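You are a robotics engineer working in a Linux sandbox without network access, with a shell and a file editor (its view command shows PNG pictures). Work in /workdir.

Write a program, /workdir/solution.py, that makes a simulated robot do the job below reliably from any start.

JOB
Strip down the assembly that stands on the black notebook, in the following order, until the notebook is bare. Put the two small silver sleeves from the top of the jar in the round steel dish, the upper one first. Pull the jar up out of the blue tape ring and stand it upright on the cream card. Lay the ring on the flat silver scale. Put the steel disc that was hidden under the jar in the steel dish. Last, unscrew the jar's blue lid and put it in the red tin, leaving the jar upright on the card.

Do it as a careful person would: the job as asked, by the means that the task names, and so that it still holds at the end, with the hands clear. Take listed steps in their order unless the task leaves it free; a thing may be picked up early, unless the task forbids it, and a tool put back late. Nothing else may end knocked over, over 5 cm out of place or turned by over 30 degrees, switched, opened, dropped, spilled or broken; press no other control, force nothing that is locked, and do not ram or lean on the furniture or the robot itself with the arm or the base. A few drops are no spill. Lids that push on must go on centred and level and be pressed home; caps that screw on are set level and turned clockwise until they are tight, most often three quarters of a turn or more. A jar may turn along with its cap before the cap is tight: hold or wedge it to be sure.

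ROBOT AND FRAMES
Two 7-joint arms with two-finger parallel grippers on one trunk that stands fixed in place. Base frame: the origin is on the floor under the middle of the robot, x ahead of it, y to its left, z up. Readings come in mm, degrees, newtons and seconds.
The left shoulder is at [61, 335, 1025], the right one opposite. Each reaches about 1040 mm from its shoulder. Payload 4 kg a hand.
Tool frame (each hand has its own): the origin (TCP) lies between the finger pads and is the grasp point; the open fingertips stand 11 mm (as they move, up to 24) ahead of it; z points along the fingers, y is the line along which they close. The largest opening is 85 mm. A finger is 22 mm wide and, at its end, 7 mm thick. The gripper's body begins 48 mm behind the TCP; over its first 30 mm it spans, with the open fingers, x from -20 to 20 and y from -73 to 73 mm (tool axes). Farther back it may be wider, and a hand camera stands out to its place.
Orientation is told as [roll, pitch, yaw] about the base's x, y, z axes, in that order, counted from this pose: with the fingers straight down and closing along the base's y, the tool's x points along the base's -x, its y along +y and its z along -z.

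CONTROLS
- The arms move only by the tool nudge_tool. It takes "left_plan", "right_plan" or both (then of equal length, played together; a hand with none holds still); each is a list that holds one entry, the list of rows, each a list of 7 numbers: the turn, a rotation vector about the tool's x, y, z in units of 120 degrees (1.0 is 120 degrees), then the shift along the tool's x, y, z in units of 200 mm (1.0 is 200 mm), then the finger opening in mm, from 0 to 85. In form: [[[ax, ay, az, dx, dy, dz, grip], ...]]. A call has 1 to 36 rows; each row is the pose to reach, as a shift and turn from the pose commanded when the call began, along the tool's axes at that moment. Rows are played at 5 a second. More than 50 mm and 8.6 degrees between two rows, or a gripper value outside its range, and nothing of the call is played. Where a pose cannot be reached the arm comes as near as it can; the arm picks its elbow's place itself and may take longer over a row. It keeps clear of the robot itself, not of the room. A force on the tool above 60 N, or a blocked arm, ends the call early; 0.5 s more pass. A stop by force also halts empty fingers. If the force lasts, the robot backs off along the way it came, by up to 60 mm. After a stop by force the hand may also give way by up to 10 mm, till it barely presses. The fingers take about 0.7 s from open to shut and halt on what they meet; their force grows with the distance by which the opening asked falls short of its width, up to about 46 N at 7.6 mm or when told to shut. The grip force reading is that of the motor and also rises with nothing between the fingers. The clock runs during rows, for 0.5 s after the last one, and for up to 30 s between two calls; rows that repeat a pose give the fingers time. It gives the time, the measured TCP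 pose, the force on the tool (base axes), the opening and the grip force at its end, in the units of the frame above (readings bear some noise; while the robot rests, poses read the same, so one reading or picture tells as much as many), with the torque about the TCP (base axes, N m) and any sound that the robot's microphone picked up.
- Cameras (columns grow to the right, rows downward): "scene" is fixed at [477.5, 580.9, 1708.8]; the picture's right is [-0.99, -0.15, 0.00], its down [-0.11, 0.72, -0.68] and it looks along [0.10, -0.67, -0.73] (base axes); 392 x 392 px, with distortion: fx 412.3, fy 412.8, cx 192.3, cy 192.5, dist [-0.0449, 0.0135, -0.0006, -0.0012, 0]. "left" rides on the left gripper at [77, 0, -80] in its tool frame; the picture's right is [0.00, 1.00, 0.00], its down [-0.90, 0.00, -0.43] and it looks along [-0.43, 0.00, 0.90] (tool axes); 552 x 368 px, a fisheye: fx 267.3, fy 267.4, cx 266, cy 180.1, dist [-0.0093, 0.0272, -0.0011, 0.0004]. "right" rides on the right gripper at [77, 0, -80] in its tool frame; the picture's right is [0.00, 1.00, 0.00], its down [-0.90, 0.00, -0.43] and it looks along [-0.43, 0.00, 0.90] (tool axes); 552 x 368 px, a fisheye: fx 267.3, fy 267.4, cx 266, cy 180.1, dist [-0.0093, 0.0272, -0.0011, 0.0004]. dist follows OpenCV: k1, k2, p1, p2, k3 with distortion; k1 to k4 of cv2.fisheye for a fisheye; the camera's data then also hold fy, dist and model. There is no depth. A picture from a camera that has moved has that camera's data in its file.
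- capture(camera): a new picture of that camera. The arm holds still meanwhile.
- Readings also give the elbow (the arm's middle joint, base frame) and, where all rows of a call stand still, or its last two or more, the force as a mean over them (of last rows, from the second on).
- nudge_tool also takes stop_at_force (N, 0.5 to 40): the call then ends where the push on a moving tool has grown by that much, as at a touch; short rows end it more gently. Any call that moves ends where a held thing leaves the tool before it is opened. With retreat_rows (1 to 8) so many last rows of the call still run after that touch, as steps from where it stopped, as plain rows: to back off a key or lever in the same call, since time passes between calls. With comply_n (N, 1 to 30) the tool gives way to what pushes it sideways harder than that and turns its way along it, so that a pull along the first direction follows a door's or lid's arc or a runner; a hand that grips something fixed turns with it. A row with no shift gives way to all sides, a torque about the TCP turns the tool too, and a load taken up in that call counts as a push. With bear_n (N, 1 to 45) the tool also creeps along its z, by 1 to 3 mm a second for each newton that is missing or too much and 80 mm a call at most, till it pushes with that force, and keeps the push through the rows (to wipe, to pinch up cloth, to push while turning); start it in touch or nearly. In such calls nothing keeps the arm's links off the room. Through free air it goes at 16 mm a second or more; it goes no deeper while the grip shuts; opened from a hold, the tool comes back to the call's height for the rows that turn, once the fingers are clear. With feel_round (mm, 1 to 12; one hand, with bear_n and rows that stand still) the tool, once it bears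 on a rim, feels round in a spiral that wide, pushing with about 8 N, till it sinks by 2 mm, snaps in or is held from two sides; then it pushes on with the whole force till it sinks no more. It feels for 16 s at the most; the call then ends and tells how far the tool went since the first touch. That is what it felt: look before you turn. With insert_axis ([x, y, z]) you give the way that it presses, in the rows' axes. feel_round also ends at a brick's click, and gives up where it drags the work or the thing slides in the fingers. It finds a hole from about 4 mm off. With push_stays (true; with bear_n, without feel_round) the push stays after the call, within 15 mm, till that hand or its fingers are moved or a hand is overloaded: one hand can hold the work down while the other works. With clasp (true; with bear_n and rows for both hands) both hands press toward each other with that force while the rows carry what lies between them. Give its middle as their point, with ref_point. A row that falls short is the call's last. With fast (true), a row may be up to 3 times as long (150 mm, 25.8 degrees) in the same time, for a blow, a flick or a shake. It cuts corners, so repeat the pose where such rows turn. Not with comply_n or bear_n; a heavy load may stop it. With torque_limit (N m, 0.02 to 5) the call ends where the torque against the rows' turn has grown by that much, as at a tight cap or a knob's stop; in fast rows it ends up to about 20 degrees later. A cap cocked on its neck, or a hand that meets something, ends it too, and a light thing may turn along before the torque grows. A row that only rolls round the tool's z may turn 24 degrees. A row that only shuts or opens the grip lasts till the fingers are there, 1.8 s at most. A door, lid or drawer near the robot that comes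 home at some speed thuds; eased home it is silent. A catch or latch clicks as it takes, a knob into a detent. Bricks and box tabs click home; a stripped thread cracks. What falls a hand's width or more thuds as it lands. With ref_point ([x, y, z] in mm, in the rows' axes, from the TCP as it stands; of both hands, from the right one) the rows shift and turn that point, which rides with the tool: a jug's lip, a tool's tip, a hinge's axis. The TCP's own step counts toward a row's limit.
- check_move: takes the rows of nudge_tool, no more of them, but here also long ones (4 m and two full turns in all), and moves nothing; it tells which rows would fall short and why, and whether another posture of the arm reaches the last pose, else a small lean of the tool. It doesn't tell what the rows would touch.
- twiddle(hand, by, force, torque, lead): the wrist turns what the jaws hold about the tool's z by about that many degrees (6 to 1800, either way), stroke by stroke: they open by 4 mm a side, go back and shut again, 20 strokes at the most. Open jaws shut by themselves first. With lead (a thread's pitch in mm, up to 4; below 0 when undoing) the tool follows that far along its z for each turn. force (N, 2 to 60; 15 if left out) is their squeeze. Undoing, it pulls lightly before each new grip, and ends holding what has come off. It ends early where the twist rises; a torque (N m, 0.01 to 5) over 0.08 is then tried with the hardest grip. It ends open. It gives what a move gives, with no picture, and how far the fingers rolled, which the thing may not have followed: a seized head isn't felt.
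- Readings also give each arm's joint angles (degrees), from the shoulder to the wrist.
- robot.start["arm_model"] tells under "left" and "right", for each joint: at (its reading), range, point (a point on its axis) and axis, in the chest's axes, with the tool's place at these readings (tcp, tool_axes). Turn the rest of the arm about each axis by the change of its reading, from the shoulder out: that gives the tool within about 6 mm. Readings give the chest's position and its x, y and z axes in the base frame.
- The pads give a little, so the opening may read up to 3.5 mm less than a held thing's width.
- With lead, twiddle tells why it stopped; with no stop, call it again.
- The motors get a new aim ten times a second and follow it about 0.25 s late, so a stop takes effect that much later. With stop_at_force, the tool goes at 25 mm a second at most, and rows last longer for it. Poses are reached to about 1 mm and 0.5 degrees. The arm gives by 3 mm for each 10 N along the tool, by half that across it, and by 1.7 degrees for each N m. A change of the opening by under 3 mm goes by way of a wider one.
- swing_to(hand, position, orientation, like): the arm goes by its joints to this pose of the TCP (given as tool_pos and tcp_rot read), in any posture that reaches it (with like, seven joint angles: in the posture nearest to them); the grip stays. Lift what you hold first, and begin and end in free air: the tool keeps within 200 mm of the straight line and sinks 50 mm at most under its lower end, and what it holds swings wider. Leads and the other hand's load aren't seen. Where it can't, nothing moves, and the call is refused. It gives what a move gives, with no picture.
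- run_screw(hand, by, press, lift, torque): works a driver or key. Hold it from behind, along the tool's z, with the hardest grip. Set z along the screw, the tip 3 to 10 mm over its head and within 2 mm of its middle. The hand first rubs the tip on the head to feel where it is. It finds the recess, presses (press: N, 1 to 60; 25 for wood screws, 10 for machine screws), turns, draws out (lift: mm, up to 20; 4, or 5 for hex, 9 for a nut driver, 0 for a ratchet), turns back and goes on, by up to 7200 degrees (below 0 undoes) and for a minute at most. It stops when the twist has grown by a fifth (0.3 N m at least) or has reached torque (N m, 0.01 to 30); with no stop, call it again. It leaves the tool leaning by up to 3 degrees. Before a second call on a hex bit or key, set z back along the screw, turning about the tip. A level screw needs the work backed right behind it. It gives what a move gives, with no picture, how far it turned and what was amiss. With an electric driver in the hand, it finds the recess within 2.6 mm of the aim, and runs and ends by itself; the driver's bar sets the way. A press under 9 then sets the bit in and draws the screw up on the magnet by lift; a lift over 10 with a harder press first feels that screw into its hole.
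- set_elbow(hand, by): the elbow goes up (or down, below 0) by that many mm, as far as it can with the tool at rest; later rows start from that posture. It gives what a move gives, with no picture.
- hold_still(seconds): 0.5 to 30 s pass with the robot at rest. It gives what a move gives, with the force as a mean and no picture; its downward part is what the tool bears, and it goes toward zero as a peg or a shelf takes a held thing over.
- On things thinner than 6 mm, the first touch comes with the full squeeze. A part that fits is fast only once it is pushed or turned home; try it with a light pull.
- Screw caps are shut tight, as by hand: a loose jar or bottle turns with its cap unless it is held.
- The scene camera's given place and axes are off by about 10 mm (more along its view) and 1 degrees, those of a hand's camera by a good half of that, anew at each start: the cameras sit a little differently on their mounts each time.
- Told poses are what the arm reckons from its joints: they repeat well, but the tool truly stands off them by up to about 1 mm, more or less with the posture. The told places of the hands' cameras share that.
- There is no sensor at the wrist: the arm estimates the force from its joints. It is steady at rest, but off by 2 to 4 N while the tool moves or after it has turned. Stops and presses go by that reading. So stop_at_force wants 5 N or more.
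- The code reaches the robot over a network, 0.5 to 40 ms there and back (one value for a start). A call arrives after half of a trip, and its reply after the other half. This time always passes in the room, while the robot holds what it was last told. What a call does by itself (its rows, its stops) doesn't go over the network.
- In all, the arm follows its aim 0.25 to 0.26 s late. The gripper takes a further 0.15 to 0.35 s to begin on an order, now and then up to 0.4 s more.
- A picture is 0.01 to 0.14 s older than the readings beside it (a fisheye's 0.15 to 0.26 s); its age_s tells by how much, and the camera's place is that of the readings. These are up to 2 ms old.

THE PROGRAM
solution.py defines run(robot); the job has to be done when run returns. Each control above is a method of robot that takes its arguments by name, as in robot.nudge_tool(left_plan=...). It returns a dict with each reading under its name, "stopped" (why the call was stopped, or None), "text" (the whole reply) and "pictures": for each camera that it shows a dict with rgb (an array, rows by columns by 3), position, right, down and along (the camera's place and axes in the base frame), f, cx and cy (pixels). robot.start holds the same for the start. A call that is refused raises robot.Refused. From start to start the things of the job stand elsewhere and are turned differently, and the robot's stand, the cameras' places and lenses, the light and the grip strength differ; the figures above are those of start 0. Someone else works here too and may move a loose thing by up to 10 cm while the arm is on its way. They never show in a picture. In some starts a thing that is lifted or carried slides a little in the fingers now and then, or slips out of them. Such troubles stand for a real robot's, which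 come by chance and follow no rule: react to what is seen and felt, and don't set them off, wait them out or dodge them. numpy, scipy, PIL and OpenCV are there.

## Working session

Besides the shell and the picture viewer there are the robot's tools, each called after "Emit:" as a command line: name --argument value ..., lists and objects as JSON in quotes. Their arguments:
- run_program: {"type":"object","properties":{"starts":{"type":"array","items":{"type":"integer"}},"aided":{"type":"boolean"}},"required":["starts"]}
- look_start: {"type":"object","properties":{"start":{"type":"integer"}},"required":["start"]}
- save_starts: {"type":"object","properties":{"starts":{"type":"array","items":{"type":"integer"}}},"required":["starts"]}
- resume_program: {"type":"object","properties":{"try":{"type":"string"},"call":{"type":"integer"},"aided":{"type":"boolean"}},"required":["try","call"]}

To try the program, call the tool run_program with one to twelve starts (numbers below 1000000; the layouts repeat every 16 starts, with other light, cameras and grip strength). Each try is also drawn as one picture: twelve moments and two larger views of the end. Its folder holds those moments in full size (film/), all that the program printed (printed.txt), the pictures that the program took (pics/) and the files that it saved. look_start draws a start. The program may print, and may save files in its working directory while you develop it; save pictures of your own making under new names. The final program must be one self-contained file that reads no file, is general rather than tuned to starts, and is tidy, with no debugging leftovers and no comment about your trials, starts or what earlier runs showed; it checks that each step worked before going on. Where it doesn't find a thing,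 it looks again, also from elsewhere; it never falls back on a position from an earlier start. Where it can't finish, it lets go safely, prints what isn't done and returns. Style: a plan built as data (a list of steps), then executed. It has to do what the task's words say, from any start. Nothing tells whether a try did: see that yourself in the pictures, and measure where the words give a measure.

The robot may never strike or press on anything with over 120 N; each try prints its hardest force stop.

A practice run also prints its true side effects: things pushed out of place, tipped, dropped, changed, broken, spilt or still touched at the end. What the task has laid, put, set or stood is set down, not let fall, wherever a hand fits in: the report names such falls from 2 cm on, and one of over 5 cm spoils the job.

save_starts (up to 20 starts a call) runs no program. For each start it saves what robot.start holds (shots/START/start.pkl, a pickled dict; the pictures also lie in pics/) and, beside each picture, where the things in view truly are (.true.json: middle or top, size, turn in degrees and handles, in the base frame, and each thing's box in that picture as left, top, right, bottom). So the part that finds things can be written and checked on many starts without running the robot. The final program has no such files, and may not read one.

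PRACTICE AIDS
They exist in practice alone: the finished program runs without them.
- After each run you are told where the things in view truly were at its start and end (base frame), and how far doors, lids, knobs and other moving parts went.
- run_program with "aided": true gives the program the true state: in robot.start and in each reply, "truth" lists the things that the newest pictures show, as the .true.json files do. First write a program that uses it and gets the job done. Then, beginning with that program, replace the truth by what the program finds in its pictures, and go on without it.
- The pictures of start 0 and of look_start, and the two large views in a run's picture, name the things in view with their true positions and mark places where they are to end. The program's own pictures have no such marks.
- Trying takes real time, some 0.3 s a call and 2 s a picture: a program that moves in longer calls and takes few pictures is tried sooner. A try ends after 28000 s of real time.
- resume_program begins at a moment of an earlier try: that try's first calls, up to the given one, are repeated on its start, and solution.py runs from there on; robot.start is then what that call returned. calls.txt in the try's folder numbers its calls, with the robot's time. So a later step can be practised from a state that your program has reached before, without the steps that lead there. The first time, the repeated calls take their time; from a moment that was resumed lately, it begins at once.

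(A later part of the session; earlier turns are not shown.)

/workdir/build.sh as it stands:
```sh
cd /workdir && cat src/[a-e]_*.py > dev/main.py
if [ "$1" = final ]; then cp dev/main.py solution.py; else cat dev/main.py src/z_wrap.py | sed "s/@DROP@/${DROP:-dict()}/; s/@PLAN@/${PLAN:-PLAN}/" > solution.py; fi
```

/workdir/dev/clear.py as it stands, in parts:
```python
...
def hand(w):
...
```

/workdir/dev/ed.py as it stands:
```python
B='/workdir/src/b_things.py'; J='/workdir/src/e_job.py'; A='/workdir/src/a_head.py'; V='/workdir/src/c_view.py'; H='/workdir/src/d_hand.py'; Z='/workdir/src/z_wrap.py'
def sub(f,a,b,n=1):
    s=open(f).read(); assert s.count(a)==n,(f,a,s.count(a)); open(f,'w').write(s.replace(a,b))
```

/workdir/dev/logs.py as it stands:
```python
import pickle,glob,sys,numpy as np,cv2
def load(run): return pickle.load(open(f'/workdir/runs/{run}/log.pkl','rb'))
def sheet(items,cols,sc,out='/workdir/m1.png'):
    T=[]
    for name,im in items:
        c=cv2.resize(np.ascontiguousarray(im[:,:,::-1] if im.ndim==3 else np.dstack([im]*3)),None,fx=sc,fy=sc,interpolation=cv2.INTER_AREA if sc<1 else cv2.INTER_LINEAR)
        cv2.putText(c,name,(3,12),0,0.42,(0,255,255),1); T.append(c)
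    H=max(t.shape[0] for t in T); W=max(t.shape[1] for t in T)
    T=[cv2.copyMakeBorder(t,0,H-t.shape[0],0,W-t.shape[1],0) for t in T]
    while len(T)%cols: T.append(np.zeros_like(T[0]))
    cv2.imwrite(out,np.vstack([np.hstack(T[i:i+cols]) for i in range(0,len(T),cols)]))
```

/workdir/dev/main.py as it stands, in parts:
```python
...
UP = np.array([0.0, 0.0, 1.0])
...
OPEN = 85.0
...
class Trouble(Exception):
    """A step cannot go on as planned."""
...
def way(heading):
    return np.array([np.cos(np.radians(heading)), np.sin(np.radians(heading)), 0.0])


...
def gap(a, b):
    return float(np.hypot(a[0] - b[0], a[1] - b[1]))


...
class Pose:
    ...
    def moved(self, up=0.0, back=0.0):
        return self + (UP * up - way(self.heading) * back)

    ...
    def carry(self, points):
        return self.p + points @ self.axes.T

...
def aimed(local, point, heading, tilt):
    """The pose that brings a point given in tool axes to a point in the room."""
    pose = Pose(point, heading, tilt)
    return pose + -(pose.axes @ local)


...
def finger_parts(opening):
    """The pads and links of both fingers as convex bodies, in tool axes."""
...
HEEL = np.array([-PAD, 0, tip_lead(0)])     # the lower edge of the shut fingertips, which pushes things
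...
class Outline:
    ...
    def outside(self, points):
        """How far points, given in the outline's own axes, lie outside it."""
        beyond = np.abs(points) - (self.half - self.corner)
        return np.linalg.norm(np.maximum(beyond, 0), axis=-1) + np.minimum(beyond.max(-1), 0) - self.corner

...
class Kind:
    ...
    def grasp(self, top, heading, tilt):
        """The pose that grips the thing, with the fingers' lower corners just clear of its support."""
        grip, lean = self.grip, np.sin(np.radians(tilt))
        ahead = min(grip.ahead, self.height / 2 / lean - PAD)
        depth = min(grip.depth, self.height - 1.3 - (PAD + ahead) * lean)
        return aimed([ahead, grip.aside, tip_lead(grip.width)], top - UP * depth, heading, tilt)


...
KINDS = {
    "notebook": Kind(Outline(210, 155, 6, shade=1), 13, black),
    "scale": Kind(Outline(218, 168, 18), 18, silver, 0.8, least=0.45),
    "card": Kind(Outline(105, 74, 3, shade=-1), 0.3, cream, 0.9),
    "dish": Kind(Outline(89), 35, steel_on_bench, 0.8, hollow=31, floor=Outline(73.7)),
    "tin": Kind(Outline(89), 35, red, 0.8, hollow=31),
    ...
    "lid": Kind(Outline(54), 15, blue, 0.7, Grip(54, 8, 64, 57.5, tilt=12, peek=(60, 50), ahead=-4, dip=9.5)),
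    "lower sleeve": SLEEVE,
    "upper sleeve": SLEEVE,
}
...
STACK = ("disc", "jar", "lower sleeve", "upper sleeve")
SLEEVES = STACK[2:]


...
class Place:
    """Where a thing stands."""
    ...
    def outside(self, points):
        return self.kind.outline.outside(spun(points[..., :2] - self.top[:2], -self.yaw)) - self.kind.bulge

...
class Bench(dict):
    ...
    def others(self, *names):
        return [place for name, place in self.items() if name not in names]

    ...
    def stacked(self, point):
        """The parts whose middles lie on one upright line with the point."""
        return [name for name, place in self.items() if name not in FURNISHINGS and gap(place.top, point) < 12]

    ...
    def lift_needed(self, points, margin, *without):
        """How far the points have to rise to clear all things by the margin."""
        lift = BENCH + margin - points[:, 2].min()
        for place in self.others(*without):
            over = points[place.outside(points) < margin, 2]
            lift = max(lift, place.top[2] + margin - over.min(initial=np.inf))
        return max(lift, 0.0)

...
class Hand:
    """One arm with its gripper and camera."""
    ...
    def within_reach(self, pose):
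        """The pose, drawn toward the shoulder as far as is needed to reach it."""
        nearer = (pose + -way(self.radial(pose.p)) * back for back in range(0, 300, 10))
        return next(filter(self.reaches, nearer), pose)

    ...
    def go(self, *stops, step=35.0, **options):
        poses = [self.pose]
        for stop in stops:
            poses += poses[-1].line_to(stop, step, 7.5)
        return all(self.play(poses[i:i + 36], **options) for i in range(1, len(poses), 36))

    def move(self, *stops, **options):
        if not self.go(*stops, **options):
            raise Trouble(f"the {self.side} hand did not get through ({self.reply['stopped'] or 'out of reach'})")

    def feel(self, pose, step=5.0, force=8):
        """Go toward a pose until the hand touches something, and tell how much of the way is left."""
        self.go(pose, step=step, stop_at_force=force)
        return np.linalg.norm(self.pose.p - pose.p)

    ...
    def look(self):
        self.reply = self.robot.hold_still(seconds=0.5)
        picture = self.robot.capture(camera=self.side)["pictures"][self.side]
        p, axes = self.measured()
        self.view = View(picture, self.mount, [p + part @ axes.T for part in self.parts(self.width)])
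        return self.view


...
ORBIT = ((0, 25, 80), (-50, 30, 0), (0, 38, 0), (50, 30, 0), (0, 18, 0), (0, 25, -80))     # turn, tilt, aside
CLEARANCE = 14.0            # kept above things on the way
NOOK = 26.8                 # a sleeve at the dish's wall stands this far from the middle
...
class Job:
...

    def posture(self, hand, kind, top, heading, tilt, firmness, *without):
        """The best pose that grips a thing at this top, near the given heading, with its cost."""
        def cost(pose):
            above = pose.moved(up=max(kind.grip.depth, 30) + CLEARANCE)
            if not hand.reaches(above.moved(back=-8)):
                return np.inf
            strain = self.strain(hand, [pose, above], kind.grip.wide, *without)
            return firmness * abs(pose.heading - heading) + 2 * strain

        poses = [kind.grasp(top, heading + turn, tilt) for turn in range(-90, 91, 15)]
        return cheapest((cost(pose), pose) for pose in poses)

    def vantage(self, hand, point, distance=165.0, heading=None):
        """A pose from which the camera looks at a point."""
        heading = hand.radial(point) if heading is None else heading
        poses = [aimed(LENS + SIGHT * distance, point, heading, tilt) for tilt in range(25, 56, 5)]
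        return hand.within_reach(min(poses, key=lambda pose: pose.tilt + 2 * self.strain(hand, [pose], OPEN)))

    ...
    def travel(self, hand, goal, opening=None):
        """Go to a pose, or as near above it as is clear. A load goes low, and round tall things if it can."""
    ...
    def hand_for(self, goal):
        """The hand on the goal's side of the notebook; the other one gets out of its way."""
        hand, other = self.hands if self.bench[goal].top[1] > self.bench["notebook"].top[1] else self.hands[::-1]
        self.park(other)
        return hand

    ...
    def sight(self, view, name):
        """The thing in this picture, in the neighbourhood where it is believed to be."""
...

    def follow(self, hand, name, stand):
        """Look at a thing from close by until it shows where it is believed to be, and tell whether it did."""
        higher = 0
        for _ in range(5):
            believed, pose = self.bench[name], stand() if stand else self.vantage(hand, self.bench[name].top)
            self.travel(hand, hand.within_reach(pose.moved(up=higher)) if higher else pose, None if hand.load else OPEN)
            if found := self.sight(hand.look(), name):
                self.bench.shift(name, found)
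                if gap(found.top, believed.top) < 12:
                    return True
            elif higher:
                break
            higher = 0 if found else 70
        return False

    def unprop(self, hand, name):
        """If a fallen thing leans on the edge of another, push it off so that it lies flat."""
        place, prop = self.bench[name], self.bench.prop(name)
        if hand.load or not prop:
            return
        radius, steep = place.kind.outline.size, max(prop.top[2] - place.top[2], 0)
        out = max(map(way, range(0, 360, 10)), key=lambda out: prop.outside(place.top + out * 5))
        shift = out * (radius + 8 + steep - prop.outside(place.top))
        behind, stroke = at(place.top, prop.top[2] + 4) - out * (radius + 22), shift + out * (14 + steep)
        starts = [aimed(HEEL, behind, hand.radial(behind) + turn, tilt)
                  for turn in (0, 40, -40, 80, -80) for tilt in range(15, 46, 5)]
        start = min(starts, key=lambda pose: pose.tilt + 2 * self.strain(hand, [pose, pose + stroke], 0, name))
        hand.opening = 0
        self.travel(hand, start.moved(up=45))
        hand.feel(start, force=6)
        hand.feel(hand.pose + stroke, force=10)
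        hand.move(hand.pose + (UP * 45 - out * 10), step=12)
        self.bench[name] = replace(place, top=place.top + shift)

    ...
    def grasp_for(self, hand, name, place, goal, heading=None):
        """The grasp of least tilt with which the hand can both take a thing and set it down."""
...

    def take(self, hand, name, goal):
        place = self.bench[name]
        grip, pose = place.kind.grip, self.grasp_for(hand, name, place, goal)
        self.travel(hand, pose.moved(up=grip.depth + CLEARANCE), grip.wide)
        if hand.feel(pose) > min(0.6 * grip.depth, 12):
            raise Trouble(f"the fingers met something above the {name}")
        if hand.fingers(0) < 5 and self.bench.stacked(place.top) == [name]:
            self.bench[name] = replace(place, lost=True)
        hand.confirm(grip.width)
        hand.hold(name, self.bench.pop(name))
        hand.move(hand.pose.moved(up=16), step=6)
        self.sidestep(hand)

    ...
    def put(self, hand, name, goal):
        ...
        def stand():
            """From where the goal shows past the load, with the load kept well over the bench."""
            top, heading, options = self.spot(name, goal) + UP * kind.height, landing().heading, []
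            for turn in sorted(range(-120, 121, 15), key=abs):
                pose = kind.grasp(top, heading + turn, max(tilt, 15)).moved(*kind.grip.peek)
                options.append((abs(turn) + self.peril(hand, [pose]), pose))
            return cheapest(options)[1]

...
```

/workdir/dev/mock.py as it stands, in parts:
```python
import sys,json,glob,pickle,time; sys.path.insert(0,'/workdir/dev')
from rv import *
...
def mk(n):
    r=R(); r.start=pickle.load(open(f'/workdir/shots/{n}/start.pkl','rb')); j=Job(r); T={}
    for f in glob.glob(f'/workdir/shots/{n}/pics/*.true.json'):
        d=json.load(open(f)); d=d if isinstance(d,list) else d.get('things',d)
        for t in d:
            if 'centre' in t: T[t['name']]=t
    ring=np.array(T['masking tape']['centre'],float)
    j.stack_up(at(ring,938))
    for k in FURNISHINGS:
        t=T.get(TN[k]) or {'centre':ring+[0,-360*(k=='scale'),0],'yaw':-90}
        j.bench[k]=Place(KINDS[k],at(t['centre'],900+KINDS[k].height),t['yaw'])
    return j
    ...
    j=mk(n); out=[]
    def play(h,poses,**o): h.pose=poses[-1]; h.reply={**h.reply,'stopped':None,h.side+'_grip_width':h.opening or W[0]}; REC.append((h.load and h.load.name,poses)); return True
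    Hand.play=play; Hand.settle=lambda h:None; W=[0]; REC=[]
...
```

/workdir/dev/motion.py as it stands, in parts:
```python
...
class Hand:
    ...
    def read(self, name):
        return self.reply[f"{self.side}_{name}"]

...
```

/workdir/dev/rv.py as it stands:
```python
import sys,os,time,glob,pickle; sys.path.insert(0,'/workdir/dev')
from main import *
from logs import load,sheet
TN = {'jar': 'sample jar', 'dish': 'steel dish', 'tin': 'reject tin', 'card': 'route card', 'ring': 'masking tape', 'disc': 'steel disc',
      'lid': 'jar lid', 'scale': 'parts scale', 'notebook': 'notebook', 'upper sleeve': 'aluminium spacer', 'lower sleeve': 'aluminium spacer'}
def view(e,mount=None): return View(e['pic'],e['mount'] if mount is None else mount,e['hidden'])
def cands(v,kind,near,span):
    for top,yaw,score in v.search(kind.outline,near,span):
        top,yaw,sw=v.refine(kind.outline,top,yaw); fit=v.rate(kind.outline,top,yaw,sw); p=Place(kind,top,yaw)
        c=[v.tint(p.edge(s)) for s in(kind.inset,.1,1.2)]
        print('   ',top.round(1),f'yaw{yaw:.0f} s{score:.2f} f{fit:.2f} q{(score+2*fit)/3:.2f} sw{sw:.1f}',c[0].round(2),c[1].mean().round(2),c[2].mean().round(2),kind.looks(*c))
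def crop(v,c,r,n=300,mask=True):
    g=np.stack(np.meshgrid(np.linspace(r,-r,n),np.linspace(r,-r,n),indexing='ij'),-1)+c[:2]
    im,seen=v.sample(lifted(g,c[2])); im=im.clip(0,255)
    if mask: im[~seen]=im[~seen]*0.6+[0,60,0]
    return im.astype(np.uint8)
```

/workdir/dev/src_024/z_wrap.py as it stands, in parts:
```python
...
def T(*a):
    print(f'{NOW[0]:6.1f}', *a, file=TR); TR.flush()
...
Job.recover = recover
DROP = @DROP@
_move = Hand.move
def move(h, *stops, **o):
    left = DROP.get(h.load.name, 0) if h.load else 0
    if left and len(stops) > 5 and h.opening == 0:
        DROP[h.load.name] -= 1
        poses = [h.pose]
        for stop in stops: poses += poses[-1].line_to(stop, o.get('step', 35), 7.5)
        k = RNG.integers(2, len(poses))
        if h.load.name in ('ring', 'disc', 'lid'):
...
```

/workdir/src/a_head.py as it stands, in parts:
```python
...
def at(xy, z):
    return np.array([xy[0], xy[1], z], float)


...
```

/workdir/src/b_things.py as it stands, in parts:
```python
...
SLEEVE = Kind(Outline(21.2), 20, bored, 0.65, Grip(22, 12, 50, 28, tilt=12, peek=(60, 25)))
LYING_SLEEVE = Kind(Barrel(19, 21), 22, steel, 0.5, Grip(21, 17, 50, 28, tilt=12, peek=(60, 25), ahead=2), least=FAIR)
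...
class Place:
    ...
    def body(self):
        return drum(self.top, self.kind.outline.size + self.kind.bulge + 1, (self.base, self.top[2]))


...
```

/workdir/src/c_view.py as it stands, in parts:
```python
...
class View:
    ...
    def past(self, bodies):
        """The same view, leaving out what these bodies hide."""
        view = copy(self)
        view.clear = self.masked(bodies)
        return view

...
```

View /workdir/m1.png

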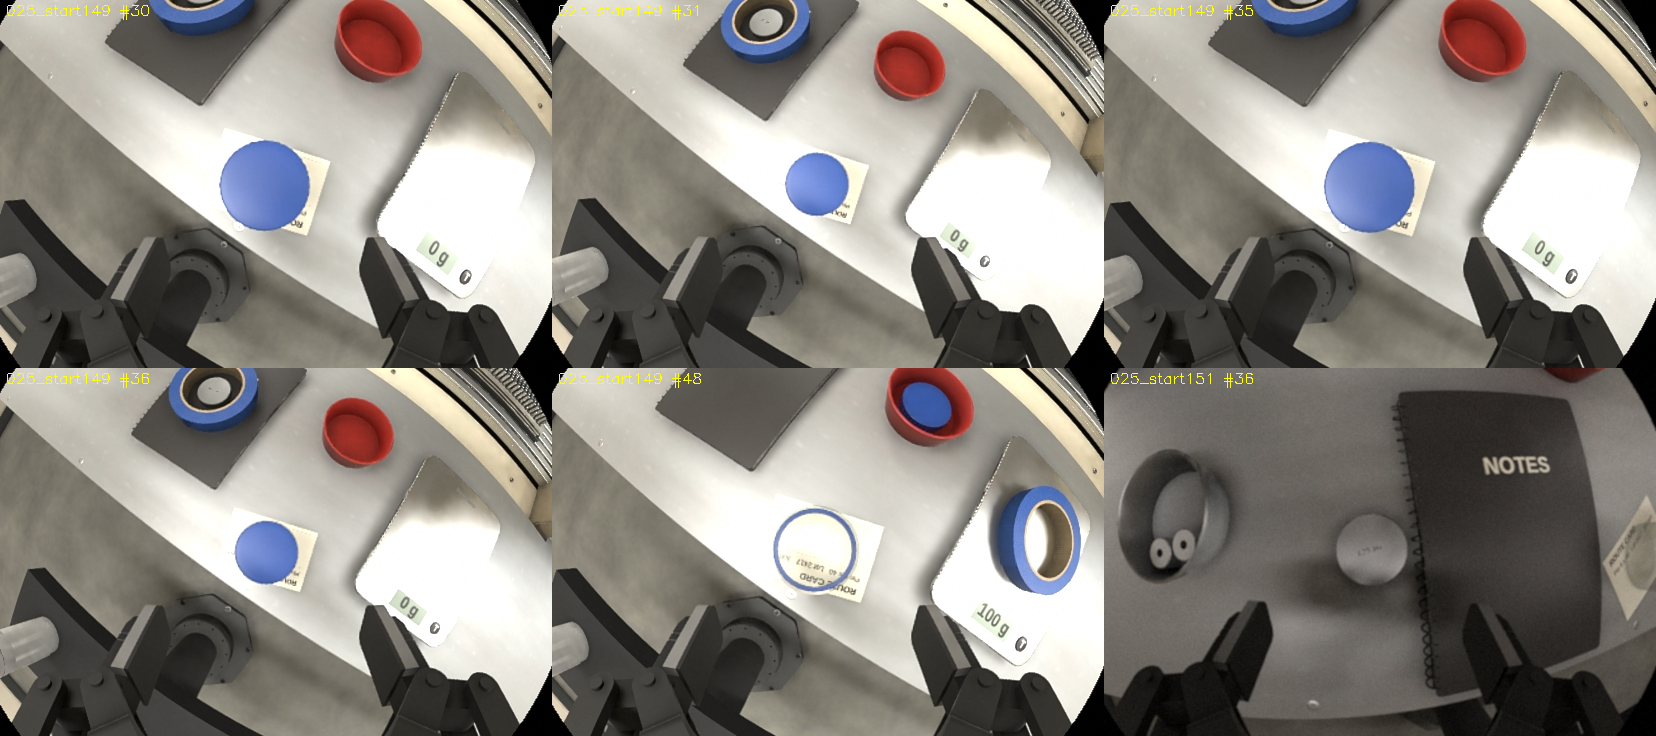

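```bash
cd /workdir && cp -r src dev/src_025 && cp dev/main.py dev/main_025.py && python3 - <<'E'
import sys; sys.path.insert(0,'dev')
from ed import *
sub(B,'''SLEEVES = STACK[2:]
''','')
sub(B,'''0.3, cream, 0.9),''','''0.3, cream, 0.9, least=0.45),''')
sub(J,'''CLEARANCE = 14.0 ''','''GLANCES = ((0, 0, 0), (0, 0, 70), (0, 90, 70), (0, -90, 70))    # from where to look again, as at a glare
CLEARANCE = 14.0 ''')
sub(J,'''    def posture(self, hand''','''    def cramped(self, pose, opening, *without):
        """Whether something stands in the fingers' way at this pose."""
        return self.bench.lift_needed(pose.carry(np.vstack(finger_parts(opening))), 4, *without) > 8

    def posture(self, hand''')
sub(J,'''            return firmness * abs(pose.heading - heading) + 2 * strain
''','''            cramped = self.cramped(pose, kind.grip.wide, *without)
            return firmness * abs(pose.heading - heading) + 2 * strain + 200 * cramped
''')
s=open(J).read()
i=s.index("    def follow(self"); j=s.index("    def unprop(self")
s=s[:i]+'''    def glance(self, hand, name, pose):
        """A sighting of a thing from this pose, or else from one above or beside it."""
        for shift in GLANCES:
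            self.travel(hand, hand.within_reach(pose + shift) if any(shift) else pose, None if hand.load else OPEN)
            if found := self.sight(hand.look(), name):
                return found
        return None

    def follow(self, hand, name, stand):
        """Look at a thing from close by until it shows where it is believed to be, and tell whether it did."""
        for _ in range(4):
            believed = self.bench[name]
            found = self.glance(hand, name, stand() if stand else self.vantage(hand, believed.top))
            if not found:
                break
            self.bench.shift(name, found)
            if gap(found.top, believed.top) < 12:
                return True
        return False

'''+s[j:]
open(J,'w').write(s)
sub(J,'''    def take(self, hand, name, goal):
        place = self.bench[name]
        grip, pose = place.kind.grip, self.grasp_for(hand, name, place, goal)
''','''    def drag_clear(self, hand, name, grasp):
        """Press the shut fingers on a fallen thing and drag it away from what stands close round it."""
        place = self.bench[name]
        walls = [other for other in self.bench.others(name) if other.top[2] > place.base + 3]

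        def room(shift):
            return sum(min(wall.outside(place.top + shift * part) for wall in walls) for part in (0.3, 1.0))

        if not walls or room(np.zeros(3)) < 0:
            return
        shift = max((way(heading) * 30 for heading in range(0, 360, 10)), key=room)
        pose = aimed(HEEL + [0, place.kind.grip.aside, 0], place.top, grasp.heading, grasp.tilt)
        hand.opening = 0
        self.travel(hand, pose.moved(up=35))
        hand.feel(pose.moved(up=-place.kind.height), step=2, force=6)
        hand.go(hand.pose, hand.pose + shift, step=3, bear_n=8)
        hand.move(hand.pose.moved(up=35), step=12)
        self.bench[name] = replace(place, top=place.top + shift)

    def take(self, hand, name, goal):
        place = self.bench[name]
        grip, pose = place.kind.grip, self.grasp_for(hand, name, place, goal)
        if self.cramped(pose, grip.wide, *self.bench.stacked(place.top)):
            self.drag_clear(hand, name, pose)
            raise Trouble(f"the fingers have no room round the {name}")
''')
sub(Z,'''DROP = @DROP@
''','''DROP = @DROP@
_take = Job.take
def take(j, hand, name, goal):
    if DROP.get('drag') and name not in DRAGGED and j.bench[name].base < 914 and name != 'ring':
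        DRAGGED.append(name); p = j.bench[name]; T('DRAG', name, p.top.round())
        j.drag_clear(hand, name, j.grasp_for(hand, name, p, goal)); T('DRAGGED to', j.bench[name].top.round()); raise Trouble('dragged')
    _take(j, hand, name, goal)
Job.take = take; DRAGGED = []
''')
E
sh build.sh; cat > dev/mock2.py <<'E'
import sys; sys.path.insert(0,'/workdir/dev')
from mock import *
import main
cr=Job.cramped
for n in range(16):
    res=[]
    for mode in (0,1):
        Job.cramped=cr if mode else (lambda *a:False)
        j=mk(n); out=[]
        def play(h,poses,**o): h.pose=poses[-1]; h.reply={**h.reply,'stopped':None,h.side+'_grip_width':h.opening or W[0]}; return True
        Hand.play=play; Hand.settle=lambda h:None; W=[0]
        j.locate=lambda hand,name,stand=None: j.travel(hand,stand() if stand else j.vantage(hand,j.bench[name].top))
        j.lower=lambda hand,pose:(hand.move(pose),0)[1]
        for h in j.hands: h.pose=h.rest
        for name,goal in (('upper sleeve','dish'),('lower sleeve','dish'),('jar','card'),('ring','scale'),('disc','dish'),('lid','tin')):
            h=j.hand_for(goal); W[0]=KINDS[name].grip.width
            if name=='lid': j.bench['lid']=Place(KINDS['lid'],j.bench['jar'].top+UP*4)
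            j.take(h,name,goal); a=h.pose; j.put(h,name,goal)
            out.append(f"{name[:2]} t{a.tilt:.0f} h{a.heading:.0f}>{h.pose.heading:.0f}")
        res.append(' | '.join(out))
    print(n,res[1],'' if res[0]==res[1] else '\n   WAS '+res[0])
E
python3 dev/mock2.py
```

```text
0 up t17 h-29>-12 | lo t14 h-29>0 | ja t12 h28>15 | ri t20 h28>-5 | di t8 h-29>0 | li t12 h15>13 
1 up t12 h-23>5 | lo t12 h-23>0 | ja t14 h38>26 | ri t20 h38>6 | di t10 h-23>0 | li t30 h26>15 
2 up t12 h-17>18 | lo t12 h-17>0 | ja t24 h39>32 | ri t20 h39>10 | di t8 h-17>0 | li t30 h32>15 
3 up t22 h-28>-3 | lo t22 h-28>0 | ja t12 h30>19 | ri t20 h30>-3 | di t25 h-28>0 | li t30 h19>14 
4 up t12 h-25>7 | lo t12 h-25>0 | ja t12 h41>31 | ri t20 h41>6 | di t8 h-25>0 | li t30 h31>20 
5 up t27 h-15>15 | lo t24 h-15>0 | ja t27 h40>35 | ri t22 h40>12 | di t30 h-15>0 | li t14 h35>27 
6 up t17 h-29>0 | lo t14 h-29>0 | ja t12 h29>15 | ri t20 h29>-4 | di t8 h-29>0 | li t30 h15>14 
7 up t12 h-17>5 | lo t12 h-17>0 | ja t22 h39>31 | ri t20 h39>10 | di t8 h-17>0 | li t32 h31>27 
8 up t27 h-23>8 | lo t24 h-23>0 | ja t12 h39>28 | ri t20 h39>6 | di t30 h-23>0 | li t12 h28>23 
9 up t20 h-24>-12 | lo t17 h-24>0 | ja t22 h31>19 | ri t20 h31>1 | di t8 h-24>0 | li t17 h19>17 
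10 up t12 h-23>12 | lo t12 h-23>0 | ja t12 h39>27 | ri t20 h39>6 | di t8 h-23>0 | li t30 h27>20 
11 up t27 h-17>-9 | lo t24 h-17>0 | ja t24 h39>30 | ri t20 h39>10 | di t30 h-17>0 | li t34 h30>26 
12 up t12 h-23>7 | lo t12 h-23>0 | ja t20 h38>22 | ri t20 h38>6 | di t8 h-23>0 | li t27 h22>9 
13 up t27 h-26>-12 | lo t17 h-26>0 | ja t14 h33>30 | ri t20 h33>1 | di t32 h-26>-30 | li t17 h30>16 
   WAS up t27 h-26>-12 | lo t24 h-26>0 | ja t14 h33>30 | ri t20 h33>1 | di t30 h-26>0 | li t17 h30>16
14 up t12 h-23>2 | lo t12 h-23>0 | ja t12 h39>29 | ri t20 h39>6 | di t8 h-23>0 | li t27 h29>5 
15 up t12 h-23>-6 | lo t12 h-23>0 | ja t12 h39>27 | ri t20 h39>6 | di t8 h-23>0 | li t30 h27>26 
```

```bash
cd /workdir && python3 - <<'E'
import sys; sys.path.insert(0,'dev')
from rv import *
L=pickle.load(open('runs/025_start149/log.pkl','rb'))
for i in (29,30,31,35,36,48,49):
    v=view(L[i]); jar=Place(KINDS['jar'],np.array([541,4.5,991.3]))
    if i>29: v=v.past([jar.body()])
    print(i); cands(v,KINDS['card'],np.array([542,4,900.3]),12)
E
```

```text
29
    [542.1   3.8 900.3] yaw108 s0.81 f0.60 q0.67 sw0.5 [1.26 1.28 1.34] 1.29 1.08 True
30
    [542.3   4.  900.3] yaw108 s0.68 f0.47 q0.54 sw0.5 [1.15 1.15 1.09] 0.0 0.98 True
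31
    [542.6   3.7 900.3] yaw107 s0.58 f0.36 q0.43 sw0.5 [1.1  1.11 1.11] 0.0 1.02 True
    [534.1  12.4 900.3] yaw0 s0.36 f0.29 q0.32 sw1.0 [1.1  1.11 1.17] 0.0 1.0 True
    [534.1  -7.5 900.3] yaw0 s0.27 f0.31 q0.30 sw1.0 [1.1  1.11 1.14] 0.0 0.96 True
35
    [542.6   3.8 900.3] yaw108 s0.72 f0.51 q0.58 sw0.5 [1.16 1.14 1.07] 0.0 0.98 True
36
    [542.4   3.9 900.3] yaw108 s0.69 f0.53 q0.59 sw0.6 [1.17 1.18 1.12] 0.0 1.02 True
48
    [542.8   3.7 900.3] yaw108 s0.63 f0.42 q0.49 sw0.5 [1.1  1.12 1.18] 0.0 1.02 True
49
    [542.4   4.  900.3] yaw108 s0.89 f0.80 q0.83 sw0.6 [1.25 1.27 1.22] 0.0 1.04 True
```

```bash
cd /workdir && python3 - <<'E'
import sys; sys.path.insert(0,'dev')
from mock import *
j=mk(13); print({k:(p.top.round().tolist(),p.yaw) for k,p in j.bench.items()})
for n in ('ring',)+STACK: j.bench.pop(n)
k=KINDS['disc']; top=at(j.bench['dish'].top,916)+way(0)*11.5
for h in (0,-15,-30):
    pose=k.grasp(top,h,30); pts=pose.carry(np.vstack(finger_parts(62)))
    for n,p in j.bench.items():
        o=p.outside(pts); print(h,n,o.min().round(1),pts[o<4,2].min(initial=9999).round(1))
E
```

```text
{'ring': ([657.0, 50.0, 938.0], 0.0), 'disc': ([657.0, 50.0, 925.0], 0.0), 'jar': ([657.0, 50.0, 1016.0], 0.0), 'lower sleeve': ([657.0, 50.0, 1036.0], 0.0), 'upper sleeve': ([657.0, 50.0, 1056.0], 0.0), 'notebook': ([657.0, 50.0, 913.0], -90.0), 'scale': ([657.0, -310.0, 918.0], -90.0), 'card': ([492.0, -90.0, 900.0], 2.0), 'dish': ([712.0, 191.0, 935.0], -92.0), 'tin': ([685.0, -154.0, 935.0], -1.0)}
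0 notebook -40.0 905.6
0 scale 316.0 9999.0
0 card 212.6 9999.0
0 dish -32.9 905.6
0 tin 224.5 9999.0
-15 notebook -28.1 905.6
-15 scale 327.9 9999.0
-15 card 214.9 9999.0
-15 dish -33.5 905.6
-15 tin 236.8 9999.0
-30 notebook -11.9 912.1
-30 scale 344.1 9999.0
-30 card 225.0 9999.0
-30 dish -32.5 905.6
-30 tin 253.7 9999.0
```

```bash
cd /workdir && sed -i "s/900+KINDS\[k\].height),t\['yaw'\])/900+KINDS[k].height),t['yaw']+90*(k in ('notebook','scale')))/" dev/mock.py && python3 dev/mock2.py | grep -c WAS; python3 - <<'E'
import sys; sys.path.insert(0,'/workdir/dev')
from mock import *
rng=np.random.default_rng(0)
for name,kind,goal in (('disc',KINDS['disc'],'dish'),('lower sleeve',SLEEVE,'dish'),('lower sleeve',LYING_SLEEVE,'dish'),('lid',KINDS['lid'],'tin')):
    tot=cr=bad=0
    for n in range(16):
        j=mk(n); h=j.hands[goal!='dish']
        j.bench.pop('upper sleeve'); j.bench.pop('lower sleeve')
        if name!='lower sleeve':
            j.bench.pop('disc'); j.bench['jar']=Place(KINDS['jar'],j.bench['card'].top+UP*91); j.bench['ring']=Place(KINDS['ring'],j.bench['scale'].top+[18,0,25])
        a,b=j.bench['card' if name=='lid' else 'notebook'].top,j.bench[goal].top
        for k in range(25):
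            p=a+(b-a)*rng.random()+rng.normal(0,35,3); pl=Place(kind,at(p,900+kind.height),rng.random()*180)
            if min(o.outside(pl.top) for m,o in j.bench.items() if m not in(name,'card'))<kind.outline.half.min(): continue
            j.bench[name]=pl; tot+=1
            try: pose=j.grasp_for(h,name,pl,goal)
            except Trouble: bad+=1; continue
            cr+=j.cramped(pose,kind.grip.wide,name)
    print(name,kind.lying,tot,cr,bad,flush=True)
E
```

```text
0
disc False 151 2 0
lower sleeve False 190 8 0
lower sleeve True 201 10 0
lid False 142 28 0
```

```bash
cd /workdir && DROP="{'drag':1,'lid':1,'disc':1,'upper sleeve':1}" sh build.sh && python3 -c "import solution"
```

```text
(no output)
```

Emit:
run_program --starts '[151,149,153,157]' --aided true

```text
start 151: the program ran to its end; ended at 711 s after 444 calls; force stops 0; side effects: none; picture: runs/026_start151/film.png
truly, at the start (base frame, mm): aluminium spacer middle [651.0, 150.0, 1046.0], turned -90.0 degrees; steel dish middle [696.0, 390.0, 918.0], turned -137.0 degrees; aluminium spacer middle [651.0, 150.0, 1026.0], turned -90.0 degrees; sample jar middle [651.0, 150.0, 969.0], turned -90.0 degrees; route card middle [612.0, -7.0, 900.0], turned -58.0 degrees; masking tape middle [651.0, 150.0, 925.0], turned -90.0 degrees; parts scale pan top [669.0, -210.0, 918.0], turned -90.0 degrees; steel disc middle [651.0, 150.0, 919.0], turned -90.0 degrees; reject tin middle [823.0, 49.0, 918.0], turned -90.0 degrees; jar lid middle [651.0, 150.0, 1009.0], turned -90.0 degrees; parts scale tare button middle [565.0, -265.0, 919.0], slid to -0.0 (shut 0.0, open 2.0); notebook middle [651.0, 150.0, 906.0], turned -90.0 degrees; parts scale middle [651.0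, -210.0, 909.0], turned -90.0 degrees
truly, at the end (base frame, mm): aluminium spacer middle [723.0, 395.0, 915.0], turned 5.0 degrees; steel dish middle [702.0, 392.0, 918.0], turned -136.0 degrees; aluminium spacer middle [698.0, 392.0, 914.0], turned 31.0 degrees; sample jar middle [611.0, -6.0, 944.0], turned -102.0 degrees; route card middle [612.0, -7.0, 900.0], turned -58.0 degrees; masking tape middle [665.0, -207.0, 930.0], turned -121.0 degrees; parts scale pan top [669.0, -210.0, 918.0], turned -90.0 degrees; steel disc middle [688.0, 405.0, 936.0], turned -158.0 degrees; reject tin middle [823.0, 47.0, 918.0], turned -89.0 degrees; parts scale tare button middle [565.0, -265.0, 919.0], slid to -0.0 (shut 0.0, open 2.0); parts scale middle [651.0, -210.0, 909.0], turned -90.0 degrees; notebook middle [651.0, 150.0, 906.0], turned -90.0 degrees; orange switch cable middle [963.0, -454.0, 1069.0]; vee block middle [771.0, 650.0, 914.0], turned -90.0 degrees; start button middle [845.0, -662.0, 962.0], slid to -0.0 (shut 0.0, open 4.0); focus button middle [845.0, -720.0, 962.0], slid to -0.0 (shut 0.0, open 4.0)
truly, parts that move: parts scale tare button slides from 0 (shut) to 2 (open) mm: -0 at the start, -0 to -0 on the way, -0 at the end; start button slides from 0 (shut) to 4 (open) mm: -0 at the start, -0 to -0 on the way, -0 at the end; focus button slides from 0 (shut) to 4 (open) mm: -0 at the start, -0 to -0 on the way, -0 at the end
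While trying to put the upper sleeve in the dish: the upper sleeve slipped out of the fingers
While trying to put the upper sleeve in the dish: dragged
While trying to put the disc in the dish: the left hand did not get through (out of reach)
While trying to put the disc in the dish: the disc slipped out of the fingers
While trying to put the disc in the dish: cannot find the disc
While trying to put the disc in the dish: cannot find the disc
While trying to put the lid in the tin: the lid slipped out of the fingers
While trying to put the lid in the tin: the right hand did not get through (out of reach)
The job is done.

start 149: the program ran to its end; ended at 573 s after 323 calls; force stops 0; side effects: none; picture: runs/026_start149/film.png
truly, at the start (base frame, mm): aluminium spacer middle [670.0, 175.0, 1046.0], turned -90.0 degrees; steel dish middle [813.0, 540.0, 918.0], turned 148.0 degrees; aluminium spacer middle [670.0, 175.0, 1026.0], turned -90.0 degrees; sample jar middle [670.0, 175.0, 969.0], turned -90.0 degrees; route card middle [542.0, 4.0, 900.0], turned 108.0 degrees; masking tape middle [670.0, 175.0, 925.0], turned -90.0 degrees; parts scale pan top [688.0, -185.0, 918.0], turned -90.0 degrees; steel disc middle [670.0, 175.0, 919.0], turned -90.0 degrees; reject tin middle [723.0, -5.0, 918.0], turned 5.0 degrees; parts scale tare button middle [584.0, -240.0, 919.0], slid to -0.0 (shut 0.0, open 2.0); jar lid middle [670.0, 175.0, 1009.0], turned -90.0 degrees; parts scale middle [670.0, -185.0, 909.0], turned -90.0 degrees; notebook middle [670.0, 175.0, 906.0], turned -90.0 degrees
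truly, at the end (base frame, mm): aluminium spacer middle [782.0, 515.0, 915.0], turned -37.0 degrees; steel dish middle [801.0, 530.0, 918.0], turned 151.0 degrees; aluminium spacer middle [778.0, 541.0, 914.0], turned -27.0 degrees; sample jar middle [541.0, 4.0, 944.0], turned -90.0 degrees; route card middle [542.0, 4.0, 900.0], turned 108.0 degrees; masking tape middle [684.0, -184.0, 930.0], turned -122.0 degrees; parts scale pan top [688.0, -185.0, 918.0], turned -90.0 degrees; steel disc middle [812.0, 531.0, 910.0], turned -81.0 degrees; reject tin middle [723.0, -5.0, 918.0], turned 5.0 degrees; parts scale tare button middle [584.0, -240.0, 919.0], slid to -0.0 (shut 0.0, open 2.0); orange switch cable middle [913.0, -454.0, 1069.0]; parts scale middle [670.0, -185.0, 909.0], turned -90.0 degrees; notebook middle [670.0, 175.0, 906.0], turned -90.0 degrees; start button middle [795.0, -662.0, 962.0], slid to -0.0 (shut 0.0, open 4.0); vee block middle [790.0, 675.0, 914.0], turned -90.0 degrees; focus button middle [795.0, -720.0, 962.0], slid to -0.0 (shut 0.0, open 4.0)
truly, parts that move: parts scale tare button slides from 0 (shut) to 2 (open) mm: -0 at the start, -0 to -0 on the way, -0 at the end; start button slides from 0 (shut) to 4 (open) mm: -0 at the start, -0 to -0 on the way, -0 at the end; focus button slides from 0 (shut) to 4 (open) mm: -0 at the start, -0 to -0 on the way, -0 at the end; laser switch turns from 0 (shut) to 90 (open) degrees: 90 at the start, 90 to 90 on the way, 90 at the end
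While trying to put the upper sleeve in the dish: the upper sleeve slipped out of the fingers
While trying to put the upper sleeve in the dish: dragged
While trying to put the disc in the dish: the left hand did not get through (out of reach)
While trying to put the disc in the dish: the disc slipped out of the fingers
While trying to put the lid in the tin: the lid slipped out of the fingers
While trying to put the lid in the tin: dragged
The job is done.

start 153: the program ran to its end; ended at 851 s after 566 calls; force stops 0; side effects: none; picture: runs/026_start153/film.png
truly, at the start (base frame, mm): aluminium spacer middle [709.0, 50.0, 1046.0], turned -90.0 degrees; steel dish middle [588.0, 226.0, 918.0], turned 43.0 degrees; aluminium spacer middle [709.0, 50.0, 1026.0], turned -90.0 degrees; sample jar middle [709.0, 50.0, 969.0], turned -90.0 degrees; route card middle [546.0, -167.0, 900.0], turned -88.0 degrees; masking tape middle [709.0, 50.0, 925.0], turned -90.0 degrees; parts scale pan top [727.0, -310.0, 918.0], turned -90.0 degrees; steel disc middle [709.0, 50.0, 919.0], turned -90.0 degrees; reject tin middle [726.0, -136.0, 918.0], turned 54.0 degrees; parts scale tare button middle [623.0, -365.0, 919.0], slid to -0.0 (shut 0.0, open 2.0); jar lid middle [709.0, 50.0, 1009.0], turned -90.0 degrees
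truly, at the end (base frame, mm): aluminium spacer middle [612.0, 215.0, 915.0], turned -178.0 degrees; steel dish middle [591.0, 219.0, 918.0], turned 47.0 degrees; aluminium spacer middle [583.0, 218.0, 914.0], turned 153.0 degrees; sample jar middle [546.0, -167.0, 944.0], turned -102.0 degrees; route card middle [546.0, -167.0, 900.0], turned -88.0 degrees; masking tape middle [724.0, -309.0, 930.0], turned -123.0 degrees; parts scale pan top [727.0, -310.0, 918.0], turned -90.0 degrees; steel disc middle [591.0, 162.0, 922.0], turned 18.0 degrees; reject tin middle [726.0, -136.0, 918.0], turned 54.0 degrees; parts scale tare button middle [623.0, -365.0, 919.0], slid to -0.0 (shut 0.0, open 2.0); parts scale middle [709.0, -310.0, 909.0], turned -90.0 degrees; jar lid middle [546.0, -167.0, 984.0], turned -102.0 degrees; orange switch cable middle [913.0, -554.0, 1069.0]; vee block middle [829.0, 550.0, 914.0], turned -90.0 degrees; aluminium tag middle [814.0, 650.0, 901.0], turned -93.0 degrees; sample stand middle [939.0, 550.0, 912.0], turned -90.0 degrees
truly, parts that move: parts scale tare button slides from 0 (shut) to 2 (open) mm: -0 at the start, -0 to -0 on the way, -0 at the end
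While trying to put the upper sleeve in the dish: the upper sleeve slipped out of the fingers
While trying to put the upper sleeve in the dish: dragged
While trying to put the disc in the dish: the left hand did not get through (out of reach)
While trying to put the disc in the dish: the disc slipped out of the fingers
While trying to put the disc in the dish: cannot find the disc
While trying to put the disc in the dish: cannot find the disc
While trying to put the disc in the dish: cannot find the disc
While trying to put the disc in the dish: cannot find the disc
While trying to put the disc in the dish: cannot find the disc
Not done: put the disc in the dish; unscrew the lid; put the lid in the tin; leave the jar upright on the card

start 157: the program ran to its end; ended at 577 s after 328 calls; force stops 0; side effects: none; picture: runs/026_start157/film.png
truly, at the start (base frame, mm): aluminium spacer middle [657.0, 50.0, 1046.0], turned -90.0 degrees; steel dish middle [712.0, 191.0, 918.0], turned -92.0 degrees; aluminium spacer middle [657.0, 50.0, 1026.0], turned -90.0 degrees; sample jar middle [657.0, 50.0, 969.0], turned -90.0 degrees; route card middle [492.0, -90.0, 900.0], turned 2.0 degrees; masking tape middle [657.0, 50.0, 925.0], turned -90.0 degrees; parts scale pan top [675.0, -310.0, 918.0], turned -90.0 degrees; steel disc middle [657.0, 50.0, 919.0], turned -90.0 degrees; reject tin middle [685.0, -154.0, 918.0], turned -1.0 degrees; jar lid middle [657.0, 50.0, 1009.0], turned -90.0 degrees; notebook middle [657.0, 50.0, 906.0], turned -90.0 degrees; parts scale tare button middle [571.0, -365.0, 919.0], slid to -0.0 (shut 0.0, open 2.0); parts scale middle [657.0, -310.0, 909.0], turned -90.0 degrees
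truly, at the end (base frame, mm): aluminium spacer middle [700.0, 221.0, 914.0], turned 30.0 degrees; steel dish middle [716.0, 202.0, 918.0], turned -97.0 degrees; aluminium spacer middle [690.0, 199.0, 914.0], turned -120.0 degrees; sample jar middle [491.0, -90.0, 944.0], turned -94.0 degrees; route card middle [491.0, -90.0, 900.0], turned 2.0 degrees; masking tape middle [669.0, -308.0, 930.0], turned -127.0 degrees; parts scale pan top [675.0, -310.0, 918.0], turned -90.0 degrees; steel disc middle [727.0, 196.0, 910.0], turned 35.0 degrees; reject tin middle [684.0, -153.0, 918.0], turned -2.0 degrees; parts scale tare button middle [571.0, -365.0, 919.0], slid to -0.0 (shut 0.0, open 2.0); parts scale middle [657.0, -310.0, 909.0], turned -90.0 degrees; orange switch cable middle [863.0, -554.0, 1069.0]; vee block middle [777.0, 550.0, 914.0], turned -90.0 degrees; jar lid middle [684.0, -155.0, 911.0], turned -123.0 degrees; aluminium tag middle [762.0, 650.0, 901.0], turned -93.0 degrees; aluminium tag middle [817.0, 650.0, 901.0], turned -89.0 degrees
truly, parts that move: parts scale tare button slides from 0 (shut) to 2 (open) mm: -0 at the start, -0 to -0 on the way, -0 at the end
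While trying to put the upper sleeve in the dish: the upper sleeve slipped out of the fingers
While trying to put the upper sleeve in the dish: the left hand did not get through (out of reach)
While trying to lay the ring on the scale: the ring slipped out of the fingers
While trying to lay the ring on the scale: the fingers met something above the ring
While trying to put the disc in the dish: the left hand did not get through (out of reach)
While trying to put the disc in the dish: the disc slipped out of the fingers
While trying to put the lid in the tin: the lid slipped out of the fingers
While trying to put the lid in the tin: the right hand did not get through (out of reach)
The job is done.
```

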